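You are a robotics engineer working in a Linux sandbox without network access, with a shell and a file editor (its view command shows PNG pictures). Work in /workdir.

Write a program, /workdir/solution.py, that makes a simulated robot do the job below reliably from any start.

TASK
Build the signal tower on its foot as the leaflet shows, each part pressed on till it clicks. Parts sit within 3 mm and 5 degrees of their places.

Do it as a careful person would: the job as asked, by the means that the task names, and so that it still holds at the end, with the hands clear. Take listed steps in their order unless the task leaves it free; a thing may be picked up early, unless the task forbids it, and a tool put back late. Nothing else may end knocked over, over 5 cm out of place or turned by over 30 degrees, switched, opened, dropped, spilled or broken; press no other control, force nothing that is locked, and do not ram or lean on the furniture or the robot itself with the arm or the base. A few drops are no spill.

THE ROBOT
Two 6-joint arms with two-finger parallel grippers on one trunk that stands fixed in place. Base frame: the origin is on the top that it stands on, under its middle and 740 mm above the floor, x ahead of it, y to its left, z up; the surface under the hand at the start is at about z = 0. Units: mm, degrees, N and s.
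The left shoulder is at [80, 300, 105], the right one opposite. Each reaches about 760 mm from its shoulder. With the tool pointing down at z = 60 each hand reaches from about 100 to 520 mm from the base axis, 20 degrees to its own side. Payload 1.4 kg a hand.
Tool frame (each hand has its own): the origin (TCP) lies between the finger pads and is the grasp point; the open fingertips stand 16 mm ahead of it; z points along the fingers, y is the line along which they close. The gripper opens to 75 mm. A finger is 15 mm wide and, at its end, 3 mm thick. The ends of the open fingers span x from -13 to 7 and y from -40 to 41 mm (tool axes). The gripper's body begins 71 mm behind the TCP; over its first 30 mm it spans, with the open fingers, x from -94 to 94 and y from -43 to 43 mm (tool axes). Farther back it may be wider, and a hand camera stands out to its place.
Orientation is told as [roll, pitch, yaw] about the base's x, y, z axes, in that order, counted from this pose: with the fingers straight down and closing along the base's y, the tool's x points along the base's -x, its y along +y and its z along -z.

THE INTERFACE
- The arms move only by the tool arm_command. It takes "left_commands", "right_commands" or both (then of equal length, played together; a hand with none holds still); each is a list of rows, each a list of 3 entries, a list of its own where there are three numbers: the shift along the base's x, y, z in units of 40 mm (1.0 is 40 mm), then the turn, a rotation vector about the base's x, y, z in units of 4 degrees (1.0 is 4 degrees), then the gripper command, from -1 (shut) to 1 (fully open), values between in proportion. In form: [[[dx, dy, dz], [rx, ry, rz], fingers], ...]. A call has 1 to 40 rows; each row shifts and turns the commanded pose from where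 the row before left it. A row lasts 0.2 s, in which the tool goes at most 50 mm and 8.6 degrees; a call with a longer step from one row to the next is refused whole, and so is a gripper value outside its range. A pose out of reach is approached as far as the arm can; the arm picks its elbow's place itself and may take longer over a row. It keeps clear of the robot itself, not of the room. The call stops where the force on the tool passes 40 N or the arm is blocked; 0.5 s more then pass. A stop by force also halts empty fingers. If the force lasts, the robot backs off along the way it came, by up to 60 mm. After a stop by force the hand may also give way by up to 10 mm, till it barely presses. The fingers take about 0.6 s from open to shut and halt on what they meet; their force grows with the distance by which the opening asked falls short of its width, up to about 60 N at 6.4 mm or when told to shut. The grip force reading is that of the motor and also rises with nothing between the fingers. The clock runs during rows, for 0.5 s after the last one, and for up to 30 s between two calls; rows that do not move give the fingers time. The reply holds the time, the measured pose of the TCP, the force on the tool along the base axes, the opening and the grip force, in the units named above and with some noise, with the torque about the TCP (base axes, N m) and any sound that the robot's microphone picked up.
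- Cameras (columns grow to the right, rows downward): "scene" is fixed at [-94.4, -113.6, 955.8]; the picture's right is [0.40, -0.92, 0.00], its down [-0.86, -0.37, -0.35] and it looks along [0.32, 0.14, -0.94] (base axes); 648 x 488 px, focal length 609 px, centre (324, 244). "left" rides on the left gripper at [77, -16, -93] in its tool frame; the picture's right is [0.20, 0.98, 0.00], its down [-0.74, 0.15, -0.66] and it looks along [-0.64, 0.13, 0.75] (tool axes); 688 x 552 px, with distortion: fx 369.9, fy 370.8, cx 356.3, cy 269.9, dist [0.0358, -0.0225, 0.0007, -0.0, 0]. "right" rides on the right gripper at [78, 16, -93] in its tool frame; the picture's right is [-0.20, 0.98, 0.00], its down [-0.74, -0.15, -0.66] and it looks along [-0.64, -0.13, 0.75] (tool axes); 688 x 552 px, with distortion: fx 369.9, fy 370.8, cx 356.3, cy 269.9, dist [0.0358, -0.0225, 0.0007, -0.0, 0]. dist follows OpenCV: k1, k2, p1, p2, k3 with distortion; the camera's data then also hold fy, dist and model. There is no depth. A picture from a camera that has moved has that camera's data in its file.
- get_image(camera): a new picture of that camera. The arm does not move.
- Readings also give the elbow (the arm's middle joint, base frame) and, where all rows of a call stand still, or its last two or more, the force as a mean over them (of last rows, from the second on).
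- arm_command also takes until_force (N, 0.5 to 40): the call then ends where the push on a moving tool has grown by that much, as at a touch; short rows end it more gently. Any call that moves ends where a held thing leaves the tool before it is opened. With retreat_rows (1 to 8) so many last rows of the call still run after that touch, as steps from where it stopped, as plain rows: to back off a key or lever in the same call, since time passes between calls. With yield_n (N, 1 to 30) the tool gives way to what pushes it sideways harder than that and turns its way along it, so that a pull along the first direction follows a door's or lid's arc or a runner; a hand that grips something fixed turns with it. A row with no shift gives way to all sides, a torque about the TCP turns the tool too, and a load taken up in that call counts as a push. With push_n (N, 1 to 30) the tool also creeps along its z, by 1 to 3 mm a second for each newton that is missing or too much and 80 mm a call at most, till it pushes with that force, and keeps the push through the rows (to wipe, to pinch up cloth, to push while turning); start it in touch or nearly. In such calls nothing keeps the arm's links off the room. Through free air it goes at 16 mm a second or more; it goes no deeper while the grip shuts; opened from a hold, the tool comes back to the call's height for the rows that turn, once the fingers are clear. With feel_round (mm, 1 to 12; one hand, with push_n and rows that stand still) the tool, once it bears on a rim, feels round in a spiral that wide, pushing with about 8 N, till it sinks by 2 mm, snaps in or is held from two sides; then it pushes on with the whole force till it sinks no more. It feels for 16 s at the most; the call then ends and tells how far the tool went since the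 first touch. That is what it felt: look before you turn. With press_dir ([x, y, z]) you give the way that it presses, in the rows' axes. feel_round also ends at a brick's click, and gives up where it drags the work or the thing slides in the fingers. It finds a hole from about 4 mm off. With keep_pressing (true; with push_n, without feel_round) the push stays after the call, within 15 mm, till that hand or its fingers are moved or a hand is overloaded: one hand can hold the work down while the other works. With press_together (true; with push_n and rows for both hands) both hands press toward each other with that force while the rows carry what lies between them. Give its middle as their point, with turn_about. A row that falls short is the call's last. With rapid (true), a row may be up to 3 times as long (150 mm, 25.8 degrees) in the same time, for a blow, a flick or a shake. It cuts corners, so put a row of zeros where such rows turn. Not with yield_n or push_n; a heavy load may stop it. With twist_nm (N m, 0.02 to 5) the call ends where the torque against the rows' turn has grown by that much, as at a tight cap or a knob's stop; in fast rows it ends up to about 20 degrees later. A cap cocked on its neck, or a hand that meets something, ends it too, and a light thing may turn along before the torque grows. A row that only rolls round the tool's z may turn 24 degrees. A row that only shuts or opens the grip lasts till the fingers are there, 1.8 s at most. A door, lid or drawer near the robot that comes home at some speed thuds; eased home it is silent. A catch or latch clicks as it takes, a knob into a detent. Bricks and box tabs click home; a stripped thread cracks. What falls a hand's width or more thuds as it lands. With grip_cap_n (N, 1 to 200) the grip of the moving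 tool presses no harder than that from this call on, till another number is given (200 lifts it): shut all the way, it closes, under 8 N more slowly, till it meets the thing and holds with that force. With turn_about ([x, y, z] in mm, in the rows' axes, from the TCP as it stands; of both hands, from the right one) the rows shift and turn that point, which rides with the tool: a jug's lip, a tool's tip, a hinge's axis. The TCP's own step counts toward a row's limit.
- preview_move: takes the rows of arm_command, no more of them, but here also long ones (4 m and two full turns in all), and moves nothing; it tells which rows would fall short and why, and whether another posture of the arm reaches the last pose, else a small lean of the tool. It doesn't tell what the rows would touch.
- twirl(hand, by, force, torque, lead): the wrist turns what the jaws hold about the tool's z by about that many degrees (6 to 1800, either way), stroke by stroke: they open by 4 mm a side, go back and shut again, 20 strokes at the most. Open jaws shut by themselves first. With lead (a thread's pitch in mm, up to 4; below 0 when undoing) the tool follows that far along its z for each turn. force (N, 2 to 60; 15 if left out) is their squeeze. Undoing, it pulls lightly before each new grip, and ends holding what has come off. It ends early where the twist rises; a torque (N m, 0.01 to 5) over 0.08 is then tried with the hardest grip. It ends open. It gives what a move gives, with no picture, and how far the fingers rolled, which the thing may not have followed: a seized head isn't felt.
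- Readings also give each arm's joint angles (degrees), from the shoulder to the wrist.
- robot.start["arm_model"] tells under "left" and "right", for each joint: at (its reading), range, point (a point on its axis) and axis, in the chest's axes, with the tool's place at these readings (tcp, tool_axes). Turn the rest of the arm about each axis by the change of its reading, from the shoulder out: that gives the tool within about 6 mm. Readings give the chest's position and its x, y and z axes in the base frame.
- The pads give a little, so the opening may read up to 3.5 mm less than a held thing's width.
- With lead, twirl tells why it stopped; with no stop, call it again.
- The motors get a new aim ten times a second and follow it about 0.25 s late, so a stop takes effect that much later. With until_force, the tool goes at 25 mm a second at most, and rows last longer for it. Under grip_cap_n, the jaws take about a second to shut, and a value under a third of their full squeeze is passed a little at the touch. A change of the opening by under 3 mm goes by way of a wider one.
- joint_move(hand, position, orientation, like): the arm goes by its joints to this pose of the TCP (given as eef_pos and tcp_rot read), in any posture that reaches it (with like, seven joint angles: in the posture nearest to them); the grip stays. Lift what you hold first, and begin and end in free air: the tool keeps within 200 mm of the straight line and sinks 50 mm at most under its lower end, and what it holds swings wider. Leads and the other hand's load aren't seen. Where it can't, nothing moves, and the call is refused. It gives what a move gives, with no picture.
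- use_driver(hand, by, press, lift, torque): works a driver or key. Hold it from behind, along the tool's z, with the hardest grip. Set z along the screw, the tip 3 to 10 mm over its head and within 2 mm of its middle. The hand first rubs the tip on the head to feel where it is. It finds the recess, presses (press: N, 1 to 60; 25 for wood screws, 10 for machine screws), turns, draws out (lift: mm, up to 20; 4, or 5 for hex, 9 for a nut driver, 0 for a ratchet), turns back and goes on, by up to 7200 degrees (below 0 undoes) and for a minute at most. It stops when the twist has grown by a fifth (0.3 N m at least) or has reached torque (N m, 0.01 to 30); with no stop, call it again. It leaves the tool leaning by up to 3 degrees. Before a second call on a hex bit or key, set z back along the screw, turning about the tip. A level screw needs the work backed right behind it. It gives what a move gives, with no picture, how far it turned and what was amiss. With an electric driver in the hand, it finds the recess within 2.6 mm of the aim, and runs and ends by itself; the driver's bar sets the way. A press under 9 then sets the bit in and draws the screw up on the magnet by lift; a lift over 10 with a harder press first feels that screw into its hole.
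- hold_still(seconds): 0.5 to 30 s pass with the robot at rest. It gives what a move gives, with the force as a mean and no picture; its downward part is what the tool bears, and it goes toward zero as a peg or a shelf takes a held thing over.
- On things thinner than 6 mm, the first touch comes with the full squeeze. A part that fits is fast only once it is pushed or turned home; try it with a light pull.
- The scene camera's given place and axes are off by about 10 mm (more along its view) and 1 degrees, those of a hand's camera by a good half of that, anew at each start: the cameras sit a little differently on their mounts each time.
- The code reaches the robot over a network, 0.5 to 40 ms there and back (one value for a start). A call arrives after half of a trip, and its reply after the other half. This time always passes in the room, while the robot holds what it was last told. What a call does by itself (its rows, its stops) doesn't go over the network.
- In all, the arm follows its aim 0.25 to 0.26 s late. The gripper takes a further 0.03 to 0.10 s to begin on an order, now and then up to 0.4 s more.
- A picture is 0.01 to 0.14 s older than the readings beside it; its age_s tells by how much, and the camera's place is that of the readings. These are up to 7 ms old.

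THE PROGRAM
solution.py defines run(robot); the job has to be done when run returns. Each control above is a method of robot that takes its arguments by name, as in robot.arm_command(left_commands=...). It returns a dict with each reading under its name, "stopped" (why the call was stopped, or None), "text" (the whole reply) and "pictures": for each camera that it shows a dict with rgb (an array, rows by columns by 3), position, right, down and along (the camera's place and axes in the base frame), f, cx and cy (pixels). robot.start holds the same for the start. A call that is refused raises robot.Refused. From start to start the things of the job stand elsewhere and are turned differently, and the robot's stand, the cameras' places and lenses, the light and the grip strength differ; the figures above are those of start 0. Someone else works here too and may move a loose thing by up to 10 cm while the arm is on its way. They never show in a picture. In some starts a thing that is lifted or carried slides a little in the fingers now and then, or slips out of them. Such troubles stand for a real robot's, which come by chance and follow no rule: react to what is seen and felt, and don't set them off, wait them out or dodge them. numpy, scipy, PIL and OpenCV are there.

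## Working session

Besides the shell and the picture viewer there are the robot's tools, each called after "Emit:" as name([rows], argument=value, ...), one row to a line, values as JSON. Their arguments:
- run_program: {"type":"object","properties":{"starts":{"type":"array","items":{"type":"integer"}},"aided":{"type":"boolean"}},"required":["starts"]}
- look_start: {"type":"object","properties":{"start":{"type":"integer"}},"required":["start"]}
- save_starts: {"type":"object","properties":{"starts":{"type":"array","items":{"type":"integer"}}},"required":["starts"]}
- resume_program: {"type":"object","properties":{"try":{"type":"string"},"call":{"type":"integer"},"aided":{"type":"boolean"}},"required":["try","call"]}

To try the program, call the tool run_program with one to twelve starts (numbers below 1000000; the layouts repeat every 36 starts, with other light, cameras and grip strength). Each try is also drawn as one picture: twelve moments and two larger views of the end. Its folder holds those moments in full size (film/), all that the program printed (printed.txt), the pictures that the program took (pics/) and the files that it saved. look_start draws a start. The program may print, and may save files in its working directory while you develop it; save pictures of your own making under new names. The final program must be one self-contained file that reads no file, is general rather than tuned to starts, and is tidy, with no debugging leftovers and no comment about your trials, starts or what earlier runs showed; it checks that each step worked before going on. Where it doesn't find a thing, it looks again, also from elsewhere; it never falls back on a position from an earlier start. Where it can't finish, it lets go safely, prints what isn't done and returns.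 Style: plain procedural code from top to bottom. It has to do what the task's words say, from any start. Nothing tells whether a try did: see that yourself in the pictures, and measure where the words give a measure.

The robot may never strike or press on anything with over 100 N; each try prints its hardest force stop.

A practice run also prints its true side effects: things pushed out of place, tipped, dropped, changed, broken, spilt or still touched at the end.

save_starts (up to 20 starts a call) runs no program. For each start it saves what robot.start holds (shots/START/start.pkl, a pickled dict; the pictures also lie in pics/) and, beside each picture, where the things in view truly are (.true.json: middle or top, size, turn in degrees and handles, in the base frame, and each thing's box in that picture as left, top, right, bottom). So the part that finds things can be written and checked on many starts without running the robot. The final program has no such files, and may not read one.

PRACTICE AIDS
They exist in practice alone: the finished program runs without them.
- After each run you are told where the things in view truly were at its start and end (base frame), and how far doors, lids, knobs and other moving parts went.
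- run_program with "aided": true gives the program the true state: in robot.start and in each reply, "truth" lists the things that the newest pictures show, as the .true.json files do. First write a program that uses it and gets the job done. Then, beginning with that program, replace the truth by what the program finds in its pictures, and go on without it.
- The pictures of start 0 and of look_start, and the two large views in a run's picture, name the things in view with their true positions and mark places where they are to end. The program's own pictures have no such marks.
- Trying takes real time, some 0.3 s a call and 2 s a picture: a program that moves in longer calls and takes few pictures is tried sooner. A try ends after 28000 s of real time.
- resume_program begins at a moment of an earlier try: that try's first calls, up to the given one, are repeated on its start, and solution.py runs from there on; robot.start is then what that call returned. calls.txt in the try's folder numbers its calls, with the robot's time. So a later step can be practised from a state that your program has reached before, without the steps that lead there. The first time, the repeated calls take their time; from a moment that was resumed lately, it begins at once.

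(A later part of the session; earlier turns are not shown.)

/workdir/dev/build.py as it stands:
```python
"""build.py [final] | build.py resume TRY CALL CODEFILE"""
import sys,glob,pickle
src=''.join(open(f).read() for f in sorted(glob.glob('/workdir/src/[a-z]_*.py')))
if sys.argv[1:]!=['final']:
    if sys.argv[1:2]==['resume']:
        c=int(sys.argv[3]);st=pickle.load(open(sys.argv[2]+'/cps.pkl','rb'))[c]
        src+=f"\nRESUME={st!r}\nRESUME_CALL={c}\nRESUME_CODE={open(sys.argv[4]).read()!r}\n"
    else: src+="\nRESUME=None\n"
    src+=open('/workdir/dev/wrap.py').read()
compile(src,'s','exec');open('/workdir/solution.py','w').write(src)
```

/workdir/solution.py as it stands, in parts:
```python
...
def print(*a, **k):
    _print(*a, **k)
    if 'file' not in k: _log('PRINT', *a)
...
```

```bash
cd /workdir && python3 dev/build.py final && cmp solution.py dev/final_v13.py && echo same; python3 -c "print([(s,s%36) for s in (505,507,510,513,515,517,520,523,527,529,530,538)])"
```

```text
same
[(505, 1), (507, 3), (510, 6), (513, 9), (515, 11), (517, 13), (520, 16), (523, 19), (527, 23), (529, 25), (530, 26), (538, 34)]
```

Emit:
run_program(starts=[505,507,510,513,515,517,520,523,527,529,530,538])

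```text
start 505: the program ran to its end; ended at 411 s after 379 calls; force stops 0; side effects: none; picture: runs/092_start505/film.png
truly, at the start (base frame, mm): black terminal base middle [217.0, 301.0, 15.0], turned 153.0 degrees; green lamp unit middle [173.0, -179.0, 19.0], turned 8.0 degrees; green lens middle [344.0, 182.0, 19.0], turned -38.0 degrees; yellow lamp unit middle [169.0, 36.0, 19.0], turned -56.0 degrees; yellow lens middle [392.0, -154.0, 19.0], turned -39.0 degrees; red lamp unit middle [307.0, -113.0, 19.0], turned 62.0 degrees; red lens middle [274.0, 72.0, 19.0], turned 35.0 degrees; grey buzzer middle [437.0, -256.0, 14.0], turned -50.0 degrees; white top cap middle [85.0, 126.0, 9.0], turned -93.0 degrees; orange finger pin middle [320.0, 405.0, 24.0], turned -90.0 degrees; orange finger pin middle [320.0, 445.0, 24.0], turned -90.0 degrees; brass air fitting middle [225.0, 462.0, 20.0], turned -90.0 degrees; brass air fitting middle [225.0, 508.0, 20.0], turned -90.0 degrees; leaflet middle [554.0, 26.0, 133.0], turned -88.0 degrees; leaflet middle [549.0, 670.0, 133.0], turned -90.0 degrees
truly, at the end (base frame, mm): black terminal base middle [280.0, -30.0, 41.0], turned 48.0 degrees; green lamp unit middle [280.0, -30.0, 69.0], turned 60.0 degrees; green lens middle [280.0, -30.0, 81.0], turned -69.0 degrees; yellow lamp unit middle [280.0, -30.0, 113.0], turned -77.0 degrees; yellow lens middle [280.0, -30.0, 125.0], turned -16.0 degrees; red lamp unit middle [280.0, -30.0, 158.0], turned 17.0 degrees; red lens middle [280.0, -30.0, 169.0], turned 56.0 degrees; grey buzzer middle [280.0, -30.0, 196.0], turned -4.0 degrees; white top cap middle [280.0, -30.0, 213.0], turned -24.0 degrees; orange finger pin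 middle [320.0, 405.0, 24.0], turned -90.0 degrees; brass air fitting middle [225.0, 462.0, 20.0], turned -90.0 degrees; leaflet middle [549.0, 670.0, 133.0], turned -90.0 degrees; leaflet middle [554.0, 26.0, 133.0], turned -88.0 degrees
the black base has been moved
the tower is built

start 507: the program ran to its end; ended at 406 s after 372 calls; force stops 0; side effects: none; picture: runs/092_start507/film.png
truly, at the start (base frame, mm): black terminal base middle [389.0, 149.0, 15.0], turned 121.0 degrees; green lamp unit middle [371.0, -104.0, 19.0], turned 16.0 degrees; green lens middle [121.0, -110.0, 19.0], turned -22.0 degrees; yellow lamp unit middle [195.0, 292.0, 19.0], turned 63.0 degrees; yellow lens middle [119.0, 6.0, 19.0], turned 40.0 degrees; red lamp unit middle [264.0, 35.0, 19.0], turned 42.0 degrees; red lens middle [319.0, -339.0, 19.0], turned 146.0 degrees; grey buzzer middle [331.0, -229.0, 14.0], turned 131.0 degrees; white top cap middle [204.0, 151.0, 9.0], turned 51.0 degrees; orange finger pin middle [320.0, 355.0, 24.0], turned -90.0 degrees; orange finger pin middle [320.0, 395.0, 24.0], turned -90.0 degrees; orange finger pin middle [320.0, 435.0, 24.0], turned -90.0 degrees; leaflet middle [575.0, -94.0, 133.0], turned -84.0 degrees; leaflet middle [549.0, 620.0, 133.0], turned -90.0 degrees
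truly, at the end (base frame, mm): black terminal base middle [280.0, -80.0, 41.0], turned 86.0 degrees; green lamp unit middle [280.0, -80.0, 69.0], turned 44.0 degrees; green lens middle [280.0, -80.0, 81.0], turned 15.0 degrees; yellow lamp unit middle [280.0, -80.0, 113.0], turned -28.0 degrees; yellow lens middle [280.0, -80.0, 125.0], turned 131.0 degrees; red lamp unit middle [280.0, -80.0, 158.0], turned 29.0 degrees; red lens middle [280.0, -80.0, 169.0], turned -162.0 degrees; grey buzzer middle [280.0, -80.0, 196.0], turned 158.0 degrees; white top cap middle [280.0, -80.0, 213.0], turned 23.0 degrees; brass air fitting middle [225.0, 412.0, 20.0], turned -90.0 degrees; orange finger pin middle [320.0, 355.0, 24.0], turned -90.0 degrees; orange finger pin middle [320.0, 395.0, 24.0], turned -90.0 degrees; orange finger pin middle [320.0, 435.0, 24.0], turned -90.0 degrees; leaflet middle [575.0, -94.0, 133.0], turned -84.0 degrees; leaflet middle [549.0, 620.0, 133.0], turned -90.0 degrees
the yellow lamp has been moved
the tower is built

start 510: the program ran to its end; ended at 407 s after 375 calls; force stops 0; side effects: none; picture: runs/092_start510/film.png
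truly, at the start (base frame, mm): black terminal base middle [367.0, 41.0, 15.0], turned 36.0 degrees; green lamp unit middle [313.0, -193.0, 19.0], turned -72.0 degrees; green lens middle [246.0, 60.0, 19.0], turned 9.0 degrees; yellow lamp unit middle [315.0, 161.0, 19.0], turned 117.0 degrees; yellow lens middle [239.0, -276.0, 19.0], turned 159.0 degrees; red lamp unit middle [390.0, -64.0, 19.0], turned 102.0 degrees; red lens middle [146.0, -176.0, 19.0], turned 25.0 degrees; grey buzzer middle [433.0, -329.0, 14.0], turned 9.0 degrees; white top cap middle [179.0, 181.0, 9.0], turned 164.0 degrees; orange finger pin middle [320.0, 355.0, 24.0], turned -90.0 degrees; orange finger pin middle [320.0, 395.0, 24.0], turned -90.0 degrees; orange finger pin middle [320.0, 435.0, 24.0], turned -90.0 degrees; brass air fitting middle [225.0, 412.0, 20.0], turned -90.0 degrees; leaflet middle [585.0, -92.0, 133.0], turned -91.0 degrees; leaflet middle [549.0, 620.0, 133.0], turned -90.0 degrees
truly, at the end (base frame, mm): black terminal base middle [280.0, -80.0, 41.0], turned -29.0 degrees; green lamp unit middle [280.0, -80.0, 69.0], turned -50.0 degrees; green lens middle [280.0, -80.0, 81.0], turned -6.0 degrees; yellow lamp unit middle [280.0, -80.0, 113.0], turned 86.0 degrees; yellow lens middle [280.0, -80.0, 125.0], turned -119.0 degrees; red lamp unit middle [280.0, -80.0, 158.0], turned 94.0 degrees; red lens middle [280.0, -80.0, 169.0], turned 57.0 degrees; grey buzzer middle [280.0, -80.0, 196.0], turned 46.0 degrees; white top cap middle [280.0, -80.0, 213.0], turned 72.0 degrees; brass air fitting middle [225.0, 412.0, 20.0], turned -90.0 degrees; orange finger pin middle [320.0, 355.0, 24.0], turned -90.0 degrees; orange finger pin middle [320.0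, 395.0, 24.0], turned -90.0 degrees; leaflet middle [585.0, -92.0, 133.0], turned -91.0 degrees
the black base is not where it was
the grey buzzer has been moved
the white cap has been moved
the tower is built

start 513: the program ran to its end; ended at 425 s after 394 calls; force stops 0; side effects: none; picture: runs/092_start513/film.png
truly, at the start (base frame, mm): black terminal base middle [149.0, 4.0, 15.0], turned 36.0 degrees; green lamp unit middle [293.0, 50.0, 19.0], turned -110.0 degrees; green lens middle [399.0, 150.0, 19.0], turned -166.0 degrees; yellow lamp unit middle [263.0, 209.0, 19.0], turned 149.0 degrees; yellow lens middle [255.0, -479.0, 19.0], turned 158.0 degrees; red lamp unit middle [262.0, -237.0, 19.0], turned 29.0 degrees; red lens middle [318.0, -329.0, 19.0], turned 131.0 degrees; grey buzzer middle [146.0, -209.0, 14.0], turned -79.0 degrees; white top cap middle [202.0, 99.0, 9.0], turned 148.0 degrees; orange finger pin middle [320.0, 305.0, 24.0], turned -90.0 degrees; orange finger pin middle [320.0, 345.0, 24.0], turned -90.0 degrees; orange finger pin middle [320.0, 385.0, 24.0], turned -90.0 degrees; orange finger pin middle [320.0, 425.0, 24.0], turned -90.0 degrees; leaflet middle [567.0, -177.0, 133.0], turned -93.0 degrees; leaflet middle [549.0, 570.0, 133.0], turned -90.0 degrees
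truly, at the end (base frame, mm): black terminal base middle [280.0, -130.0, 41.0], turned -15.0 degrees; green lamp unit middle [280.0, -130.0, 69.0], turned -130.0 degrees; green lens middle [280.0, -130.0, 81.0], turned 140.0 degrees; yellow lamp unit middle [280.0, -130.0, 113.0], turned 97.0 degrees; yellow lens middle [280.0, -130.0, 125.0], turned -123.0 degrees; red lamp unit middle [280.0, -130.0, 158.0], turned 6.0 degrees; red lens middle [280.0, -130.0, 169.0], turned 174.0 degrees; grey buzzer middle [280.0, -130.0, 196.0], turned 6.0 degrees; white top cap middle [280.0, -130.0, 213.0], turned 115.0 degrees; brass air fitting middle [225.0, 362.0, 20.0], turned -90.0 degrees; brass air fitting middle [225.0, 408.0, 20.0], turned -90.0 degrees; orange finger pin middle [320.0, 385.0, 24.0], turned -90.0 degrees; orange finger pin middle [320.0, 345.0, 24.0], turned -90.0 degrees; orange finger pin middle [320.0, 425.0, 24.0], turned -90.0 degrees; orange finger pin middle [320.0, 305.0, 24.0], turned -90.0 degrees; leaflet middle [567.0, -177.0, 133.0], turned -93.0 degrees
the grey buzzer is not where it was
the tower is built

start 515: the program ran to its end; ended at 439 s after 405 calls; force stops 0; side effects: none; picture: runs/092_start515/film.png
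truly, at the start (base frame, mm): black terminal base middle [302.0, 76.0, 15.0], turned -83.0 degrees; green lamp unit middle [230.0, -413.0, 19.0], turned 82.0 degrees; green lens middle [182.0, 146.0, 19.0], turned 12.0 degrees; yellow lamp unit middle [376.0, 112.0, 19.0], turned -179.0 degrees; yellow lens middle [293.0, -29.0, 19.0], turned -47.0 degrees; red lamp unit middle [188.0, -265.0, 19.0], turned -76.0 degrees; red lens middle [194.0, -20.0, 19.0], turned 84.0 degrees; grey buzzer middle [303.0, -262.0, 14.0], turned 101.0 degrees; white top cap middle [67.0, -82.0, 9.0], turned 59.0 degrees; orange finger pin middle [270.0, 305.0, 24.0], turned -90.0 degrees; orange finger pin middle [270.0, 345.0, 24.0], turned -90.0 degrees; orange finger pin middle [270.0, 385.0, 24.0], turned -90.0 degrees; leaflet middle [528.0, -74.0, 133.0], turned -89.0 degrees; leaflet middle [499.0, 570.0, 133.0], turned -90.0 degrees
truly, at the end (base frame, mm): black terminal base middle [230.0, -130.0, 41.0], turned -81.0 degrees; green lamp unit middle [230.0, -130.0, 69.0], turned 171.0 degrees; green lens middle [230.0, -130.0, 81.0], turned -18.0 degrees; yellow lamp unit middle [230.0, -130.0, 113.0], turned 143.0 degrees; yellow lens middle [230.0, -130.0, 125.0], turned -30.0 degrees; red lamp unit middle [230.0, -130.0, 158.0], turned -3.0 degrees; red lens middle [230.0, -130.0, 169.0], turned 84.0 degrees; grey buzzer middle [230.0, -130.0, 196.0], turned 136.0 degrees; white top cap middle [230.0, -130.0, 213.0], turned -28.0 degrees; orange finger pin middle [270.0, 385.0, 24.0], turned -90.0 degrees; orange finger pin middle [270.0, 345.0, 24.0], turned -90.0 degrees; orange finger pin middle [270.0, 425.0, 24.0], turned -90.0 degrees; orange finger pin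 middle [270.0, 305.0, 24.0], turned -90.0 degrees; brass air fitting middle [175.0, 362.0, 20.0], turned -90.0 degrees; brass air fitting middle [175.0, 408.0, 20.0], turned -90.0 degrees; leaflet middle [499.0, 570.0, 133.0], turned -90.0 degrees
the green lamp is not where it was
the tower is built

start 517: the program ran to its end; ended at 405 s after 386 calls; force stops 0; side effects: none; picture: runs/092_start517/film.png
truly, at the start (base frame, mm): black terminal base middle [380.0, -162.0, 15.0], turned 114.0 degrees; green lamp unit middle [213.0, -334.0, 19.0], turned 91.0 degrees; green lens middle [232.0, 68.0, 19.0], turned -49.0 degrees; yellow lamp unit middle [372.0, 275.0, 19.0], turned -113.0 degrees; yellow lens middle [116.0, 35.0, 19.0], turned -42.0 degrees; red lamp unit middle [408.0, 16.0, 19.0], turned -172.0 degrees; red lens middle [235.0, -151.0, 19.0], turned 59.0 degrees; grey buzzer middle [290.0, -235.0, 14.0], turned 124.0 degrees; white top cap middle [131.0, 123.0, 9.0], turned 54.0 degrees; orange finger pin middle [320.0, 405.0, 24.0], turned -90.0 degrees; orange finger pin middle [320.0, 445.0, 24.0], turned -90.0 degrees; orange finger pin middle [320.0, 525.0, 24.0], turned -90.0 degrees; brass air fitting middle [225.0, 508.0, 20.0], turned -90.0 degrees; leaflet middle [563.0, -11.0, 133.0], turned -90.0 degrees; leaflet middle [549.0, 670.0, 133.0], turned -90.0 degrees
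truly, at the end (base frame, mm): black terminal base middle [280.0, -30.0, 41.0], turned 141.0 degrees; green lamp unit middle [280.0, -30.0, 69.0], turned -164.0 degrees; green lens middle [280.0, -30.0, 81.0], turned -37.0 degrees; yellow lamp unit middle [280.0, -30.0, 113.0], turned -166.0 degrees; yellow lens middle [280.0, -30.0, 125.0], turned 39.0 degrees; red lamp unit middle [280.0, -30.0, 158.0], turned 171.0 degrees; red lens middle [280.0, -30.0, 169.0], turned 119.0 degrees; grey buzzer middle [280.0, -30.0, 196.0], turned 171.0 degrees; white top cap middle [280.0, -30.0, 213.0], turned 10.0 degrees; orange finger pin middle [320.0, 405.0, 24.0], turned -90.0 degrees; leaflet middle [563.0, -11.0, 133.0], turned -90.0 degrees; leaflet middle [549.0, 670.0, 133.0], turned -90.0 degrees
the tower is built

start 520: the program ran to its end; ended at 477 s after 407 calls; force stops 0; side effects: none; picture: runs/092_start520/film.png
truly, at the start (base frame, mm): black terminal base middle [138.0, 214.0, 15.0], turned 32.0 degrees; green lamp unit middle [194.0, 60.0, 19.0], turned -32.0 degrees; green lens middle [282.0, 147.0, 19.0], turned 156.0 degrees; yellow lamp unit middle [428.0, 94.0, 19.0], turned 167.0 degrees; yellow lens middle [106.0, -53.0, 19.0], turned 20.0 degrees; red lamp unit middle [336.0, 62.0, 19.0], turned 62.0 degrees; red lens middle [106.0, -130.0, 19.0], turned -100.0 degrees; grey buzzer middle [214.0, -118.0, 14.0], turned -83.0 degrees; white top cap middle [447.0, 236.0, 9.0], turned -124.0 degrees; orange finger pin middle [320.0, 405.0, 24.0], turned -90.0 degrees; orange finger pin middle [320.0, 445.0, 24.0], turned -90.0 degrees; leaflet middle [588.0, -40.0, 133.0], turned -92.0 degrees; leaflet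 middle [549.0, 670.0, 133.0], turned -90.0 degrees
truly, at the end (base frame, mm): black terminal base middle [280.0, -30.0, 41.0], turned -58.0 degrees; green lamp unit middle [280.0, -30.0, 69.0], turned -27.0 degrees; green lens middle [280.0, -30.0, 81.0], turned 136.0 degrees; yellow lamp unit middle [280.0, -30.0, 113.0], turned 140.0 degrees; yellow lens middle [280.0, -30.0, 125.0], turned -59.0 degrees; red lamp unit middle [280.0, -30.0, 158.0], turned 108.0 degrees; red lens middle [280.0, -30.0, 169.0], turned -55.0 degrees; grey buzzer middle [280.0, -30.0, 196.0], turned -54.0 degrees; white top cap middle [280.0, -30.0, 213.0], turned -169.0 degrees; orange finger pin middle [320.0, 405.0, 24.0], turned -90.0 degrees; orange finger pin middle [320.0, 445.0, 24.0], turned -90.0 degrees; brass air fitting middle [225.0, 508.0, 20.0], turned -90.0 degrees; leaflet middle [588.0, -40.0, 133.0], turned -92.0 degrees; leaflet middle [549.0, 670.0, 133.0], turned -90.0 degrees
the yellow lens is not where it was
the tower is built

start 523: the program ran to its end; ended at 447 s after 401 calls; force stops 0; side effects: none; picture: runs/092_start523/film.png
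truly, at the start (base frame, mm): black terminal base middle [245.0, -140.0, 15.0], turned 174.0 degrees; green lamp unit middle [265.0, -312.0, 19.0], turned -115.0 degrees; green lens middle [105.0, 126.0, 19.0], turned -176.0 degrees; yellow lamp unit middle [381.0, 0.0, 19.0], turned -46.0 degrees; yellow lens middle [348.0, 138.0, 19.0], turned -54.0 degrees; red lamp unit middle [371.0, -171.0, 19.0], turned 116.0 degrees; red lens middle [156.0, -208.0, 19.0], turned -22.0 degrees; grey buzzer middle [113.0, -60.0, 14.0], turned 98.0 degrees; white top cap middle [238.0, 167.0, 9.0], turned 78.0 degrees; orange finger pin middle [320.0, 405.0, 24.0], turned -90.0 degrees; orange finger pin middle [320.0, 445.0, 24.0], turned -90.0 degrees; brass air fitting middle [225.0, 462.0, 20.0], turned -90.0 degrees; orange finger pin middle [320.0, 525.0, 24.0], turned -90.0 degrees; brass air fitting middle [225.0, 508.0, 20.0], turned -90.0 degrees; leaflet middle [576.0, 15.0, 133.0], turned -95.0 degrees; leaflet middle [549.0, 670.0, 133.0], turned -90.0 degrees
truly, at the end (base frame, mm): black terminal base middle [280.0, -30.0, 41.0], turned -176.0 degrees; green lamp unit middle [280.0, -30.0, 69.0], turned -32.0 degrees; green lens middle [280.0, -30.0, 81.0], turned 135.0 degrees; yellow lamp unit middle [280.0, -30.0, 113.0], turned -52.0 degrees; yellow lens middle [280.0, -30.0, 125.0], turned -76.0 degrees; red lamp unit middle [280.0, -30.0, 158.0], turned 145.0 degrees; red lens middle [280.0, -30.0, 169.0], turned -47.0 degrees; grey buzzer middle [280.0, -30.0, 196.0], turned 26.0 degrees; white top cap middle [280.0, -30.0, 213.0], turned 58.0 degrees; leaflet middle [549.0, 670.0, 133.0], turned -90.0 degrees; leaflet middle [576.0, 15.0, 133.0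], turned -95.0 degrees
the left arm stopped: out of reach
the white cap is not where it was
the tower is built

start 527: the program ran to its end; ended at 399 s after 381 calls; force stops 0; side effects: none; picture: runs/092_start527/film.png
truly, at the start (base frame, mm): black terminal base middle [227.0, -53.0, 15.0], turned 82.0 degrees; green lamp unit middle [169.0, -258.0, 19.0], turned 92.0 degrees; green lens middle [278.0, 63.0, 19.0], turned -22.0 degrees; yellow lamp unit middle [99.0, 164.0, 19.0], turned -121.0 degrees; yellow lens middle [297.0, -338.0, 19.0], turned 152.0 degrees; red lamp unit middle [368.0, -28.0, 19.0], turned -78.0 degrees; red lens middle [124.0, -79.0, 19.0], turned 111.0 degrees; grey buzzer middle [294.0, -261.0, 14.0], turned 93.0 degrees; white top cap middle [169.0, -165.0, 9.0], turned 18.0 degrees; orange finger pin middle [320.0, 305.0, 24.0], turned -90.0 degrees; orange finger pin middle [320.0, 345.0, 24.0], turned -90.0 degrees; orange finger pin middle [320.0, 385.0, 24.0], turned -90.0 degrees; orange finger pin middle [320.0, 425.0, 24.0], turned -90.0 degrees; leaflet middle [549.0, 570.0, 133.0], turned -90.0 degrees; leaflet middle [559.0, 0.0, 133.0], turned -91.0 degrees
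truly, at the end (base frame, mm): black terminal base middle [280.0, -130.0, 41.0], turned 84.0 degrees; green lamp unit middle [280.0, -130.0, 69.0], turned 63.0 degrees; green lens middle [280.0, -130.0, 81.0], turned -44.0 degrees; yellow lamp unit middle [280.0, -130.0, 113.0], turned 161.0 degrees; yellow lens middle [280.0, -130.0, 125.0], turned -116.0 degrees; red lamp unit middle [280.0, -130.0, 158.0], turned -52.0 degrees; red lens middle [280.0, -130.0, 169.0], turned 46.0 degrees; grey buzzer middle [280.0, -130.0, 196.0], turned 121.0 degrees; white top cap middle [280.0, -130.0, 213.0], turned 50.0 degrees; brass air fitting middle [225.0, 362.0, 20.0], turned -90.0 degrees; brass air fitting middle [225.0, 408.0, 20.0], turned -90.0 degrees; orange finger pin middle [320.0, 385.0, 24.0], turned -90.0 degrees; orange finger pin middle [320.0, 345.0, 24.0], turned -90.0 degrees; orange finger pin middle [320.0, 305.0, 24.0], turned -90.0 degrees; leaflet middle [549.0, 570.0, 133.0], turned -90.0 degrees; leaflet middle [559.0, 0.0, 133.0], turned -91.0 degrees
the tower is built

start 529: the program ran to its end; ended at 468 s after 411 calls; force stops 0; side effects: none; picture: runs/092_start529/film.png
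truly, at the start (base frame, mm): black terminal base middle [230.0, 88.0, 15.0], turned 4.0 degrees; green lens middle [174.0, -210.0, 19.0], turned 14.0 degrees; yellow lamp unit middle [30.0, 104.0, 19.0], turned 64.0 degrees; yellow lens middle [297.0, -279.0, 19.0], turned -82.0 degrees; red lamp unit middle [380.0, -240.0, 19.0], turned 66.0 degrees; red lens middle [334.0, 50.0, 19.0], turned 79.0 degrees; grey buzzer middle [378.0, -407.0, 14.0], turned 70.0 degrees; white top cap middle [372.0, -66.0, 9.0], turned -166.0 degrees; orange finger pin middle [320.0, 305.0, 24.0], turned -90.0 degrees; orange finger pin middle [320.0, 345.0, 24.0], turned -90.0 degrees; orange finger pin middle [320.0, 385.0, 24.0], turned -90.0 degrees; orange finger pin middle [320.0, 425.0, 24.0], turned -90.0 degrees; brass air fitting middle [225.0, 362.0, 20.0], turned -90.0 degrees; leaflet middle [537.0, -126.0, 133.0], turned -92.0 degrees; leaflet middle [549.0, 570.0, 133.0], turned -90.0 degrees
truly, at the end (base frame, mm): black terminal base middle [280.0, -130.0, 41.0], turned -26.0 degrees; green lamp unit middle [280.0, -130.0, 69.0], turned 124.0 degrees; green lens middle [280.0, -130.0, 81.0], turned 44.0 degrees; yellow lamp unit middle [280.0, -130.0, 113.0], turned 34.0 degrees; yellow lens middle [280.0, -130.0, 125.0], turned -47.0 degrees; red lamp unit middle [280.0, -130.0, 158.0], turned 93.0 degrees; red lens middle [280.0, -130.0, 169.0], turned 63.0 degrees; grey buzzer middle [280.0, -130.0, 196.0], turned 126.0 degrees; white top cap middle [280.0, -130.0, 213.0], turned -90.0 degrees; brass air fitting middle [225.0, 362.0, 20.0], turned -90.0 degrees; brass air fitting middle [225.0, 408.0, 20.0], turned -90.0 degrees; orange finger pin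 middle [320.0, 385.0, 24.0], turned -90.0 degrees; orange finger pin middle [320.0, 345.0, 24.0], turned -90.0 degrees; orange finger pin middle [320.0, 425.0, 24.0], turned -90.0 degrees; orange finger pin middle [320.0, 305.0, 24.0], turned -90.0 degrees; leaflet middle [537.0, -126.0, 133.0], turned -92.0 degrees
the tower is built

start 530: the program ran to its end; ended at 525 s after 454 calls; force stops 0; side effects: none; picture: runs/092_start530/film.png
truly, at the start (base frame, mm): black terminal base middle [374.0, 41.0, 15.0], turned -31.0 degrees; green lamp unit middle [170.0, -306.0, 19.0], turned 18.0 degrees; green lens middle [172.0, 150.0, 19.0], turned 136.0 degrees; yellow lamp unit middle [211.0, -92.0, 19.0], turned 96.0 degrees; yellow lens middle [367.0, -157.0, 19.0], turned 179.0 degrees; red lamp unit middle [256.0, 7.0, 19.0], turned -65.0 degrees; red lens middle [176.0, -214.0, 19.0], turned 134.0 degrees; grey buzzer middle [358.0, -260.0, 14.0], turned 100.0 degrees; white top cap middle [174.0, 21.0, 9.0], turned 3.0 degrees; orange finger pin middle [320.0, 305.0, 24.0], turned -90.0 degrees; leaflet middle [529.0, -263.0, 133.0], turned -87.0 degrees; orange finger pin middle [320.0, 345.0, 24.0], turned -90.0 degrees; orange finger pin middle [320.0, 385.0, 24.0], turned -90.0 degrees; orange finger pin middle [320.0, 425.0, 24.0], turned -90.0 degrees; brass air fitting middle [225.0, 362.0, 20.0], turned -90.0 degrees; leaflet middle [549.0, 570.0, 133.0], turned -90.0 degrees
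truly, at the end (base frame, mm): black terminal base middle [280.0, -130.0, 41.0], turned -41.0 degrees; green lamp unit middle [280.0, -130.0, 69.0], turned -2.0 degrees; green lens middle [280.0, -130.0, 81.0], turned 97.0 degrees; yellow lamp unit middle [280.0, -130.0, 113.0], turned 72.0 degrees; yellow lens middle [280.0, -130.0, 125.0], turned -91.0 degrees; red lamp unit middle [280.0, -130.0, 158.0], turned -56.0 degrees; red lens middle [280.0, -130.0, 169.0], turned 170.0 degrees; grey buzzer middle [280.0, -130.0, 196.0], turned 130.0 degrees; white top cap middle [280.0, -130.0, 213.0], turned -30.0 degrees; brass air fitting middle [225.0, 362.0, 20.0], turned -90.0 degrees; brass air fitting middle [225.0, 408.0, 20.0], turned -90.0 degrees; orange finger pin middle [320.0, 385.0, 24.0], turned -90.0 degrees; orange finger pin middle [320.0, 345.0, 24.0], turned -90.0 degrees; orange finger pin middle [320.0, 425.0, 24.0], turned -90.0 degrees; orange finger pin middle [320.0, 305.0, 24.0], turned -90.0 degrees; leaflet middle [529.0, -263.0, 133.0], turned -87.0 degrees
the tower is built

start 538: the program ran to its end; ended at 428 s after 396 calls; force stops 0; side effects: none; picture: runs/092_start538/film.png
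truly, at the start (base frame, mm): black terminal base middle [55.0, 475.0, 15.0], turned 61.0 degrees; green lamp unit middle [135.0, 17.0, 19.0], turned -35.0 degrees; green lens middle [203.0, 222.0, 19.0], turned -157.0 degrees; yellow lamp unit middle [174.0, 337.0, 19.0], turned -22.0 degrees; yellow lens middle [333.0, 36.0, 19.0], turned -2.0 degrees; red lamp unit middle [214.0, -62.0, 19.0], turned -78.0 degrees; red lens middle [167.0, -172.0, 19.0], turned 40.0 degrees; grey buzzer middle [353.0, 157.0, 14.0], turned 68.0 degrees; white top cap middle [348.0, 249.0, 9.0], turned -22.0 degrees; leaflet middle [526.0, 172.0, 133.0], turned -84.0 degrees; orange finger pin middle [270.0, 555.0, 24.0], turned -90.0 degrees; orange finger pin middle [270.0, 595.0, 24.0], turned -90.0 degrees; orange finger pin middle [270.0, 635.0, 24.0], turned -90.0 degrees; brass air fitting middle [175.0, 612.0, 20.0], turned -90.0 degrees; orange finger pin middle [270.0, 675.0, 24.0], turned -90.0 degrees; brass air fitting middle [175.0, 658.0, 20.0], turned -90.0 degrees
truly, at the end (base frame, mm): black terminal base middle [230.0, 120.0, 41.0], turned -110.0 degrees; green lamp unit middle [230.0, 120.0, 69.0], turned 10.0 degrees; green lens middle [230.0, 120.0, 81.0], turned -113.0 degrees; yellow lamp unit middle [230.0, 120.0, 113.0], turned -23.0 degrees; yellow lens middle [230.0, 120.0, 125.0], turned -4.0 degrees; red lamp unit middle [230.0, 120.0, 158.0], turned -55.0 degrees; red lens middle [230.0, 120.0, 169.0], turned 117.0 degrees; grey buzzer middle [230.0, 120.0, 196.0], turned 93.0 degrees; white top cap middle [230.0, 120.0, 213.0], turned -58.0 degrees; brass air fitting middle [175.0, 612.0, 20.0], turned -90.0 degrees; orange finger pin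 middle [270.0, 635.0, 24.0], turned -90.0 degrees; brass air fitting middle [175.0, 658.0, 20.0], turned -90.0 degrees; leaflet middle [526.0, 172.0, 133.0], turned -84.0 degrees; orange finger pin middle [270.0, 675.0, 24.0], turned -90.0 degrees
the black base has been moved
the tower is built
```

View /workdir/runs/092_start523/film.png

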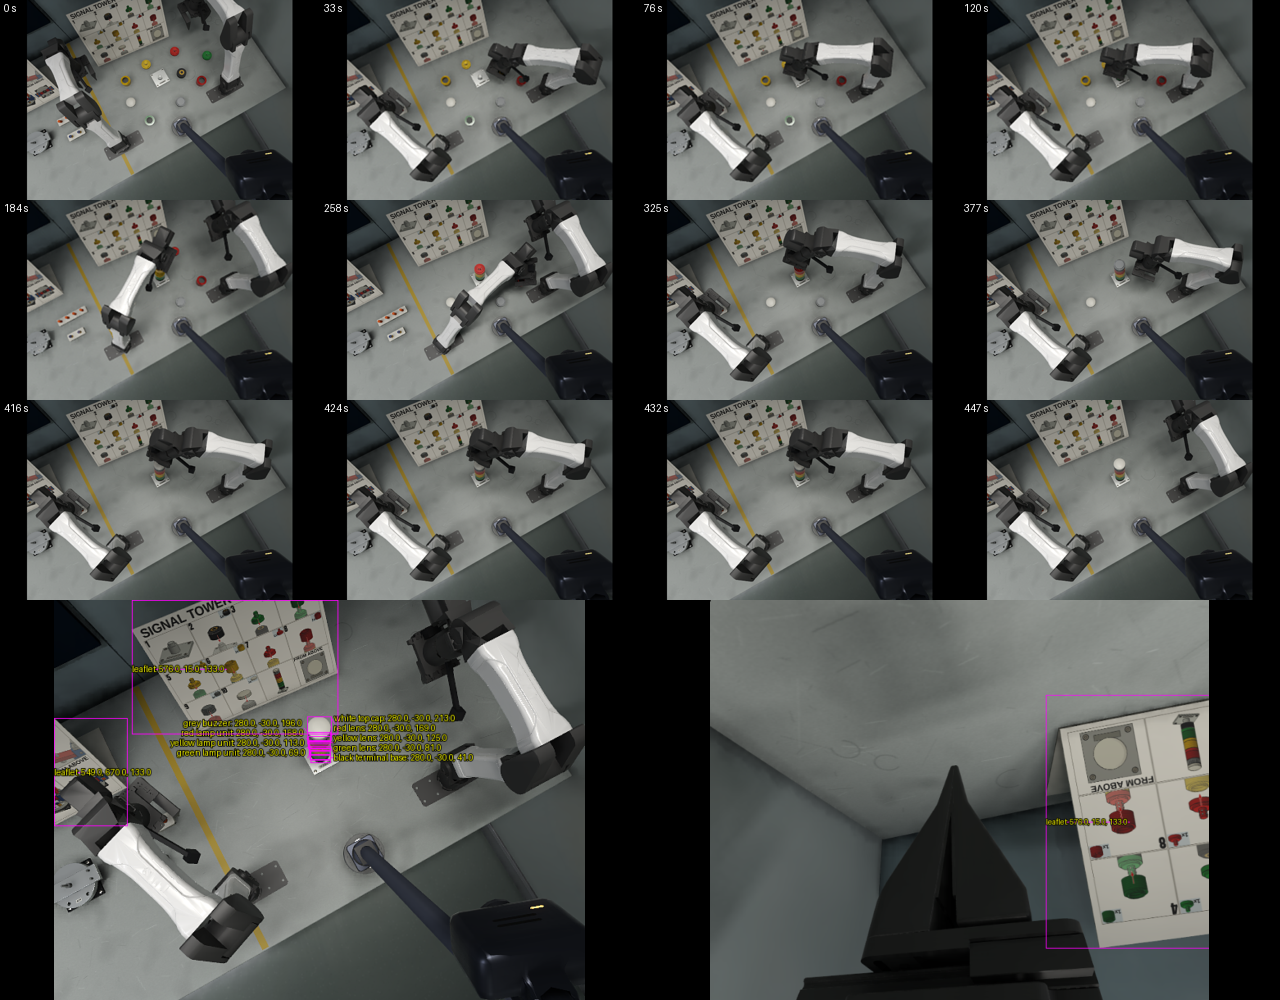

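```bash
cd /workdir && cmp solution.py runs/092_start538/solution.py && cmp solution.py runs/088_start468/solution.py && echo "same file as tested"; grep -nE "open\(|pickle|truth|imwrite|np\.load|RESUME|_log" solution.py; echo "--"; grep -niE "trial|earlier run|start [0-9]|debug|todo" solution.py; echo "--"; grep -n "print(" solution.py; cat runs/088_*/printed.txt runs/092_*/printed.txt | sed -E 's/(black|green|yellow|red|grey|white) [a-z]+/PART/' | sort | uniq -c; grep -lE "has been moved|not where it was" runs/088_*/printed.txt runs/092_*/printed.txt | wc -l
```

```text
same file as tested
--
--
1375:        print(f'no click was heard from the {name}, but it has been pressed hard and sits on its seat')
1488:    print(trouble)
1555:    print('not done: ' + '; '.join(not_done()) if not_done() else 'the tower is built')
      1 something holds the right hand back
      1 the PART did not sit right
     10 the PART has been moved
      8 the PART is not where it was
      1 the left arm stopped: out of reach
      1 the top of the tower does not show
     24 the tower is built
13
```

```bash
cd /workdir && cmp solution.py dev/final_v13.py && echo identical && python3 -c "import ast;ast.parse(open('solution.py').read());print('parses')" && wc -l solution.py && grep -nE "open\(|pickle|truth|imwrite|np\.load|np\.save" solution.py || true
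```

```text
identical
parses
1555 solution.py
```

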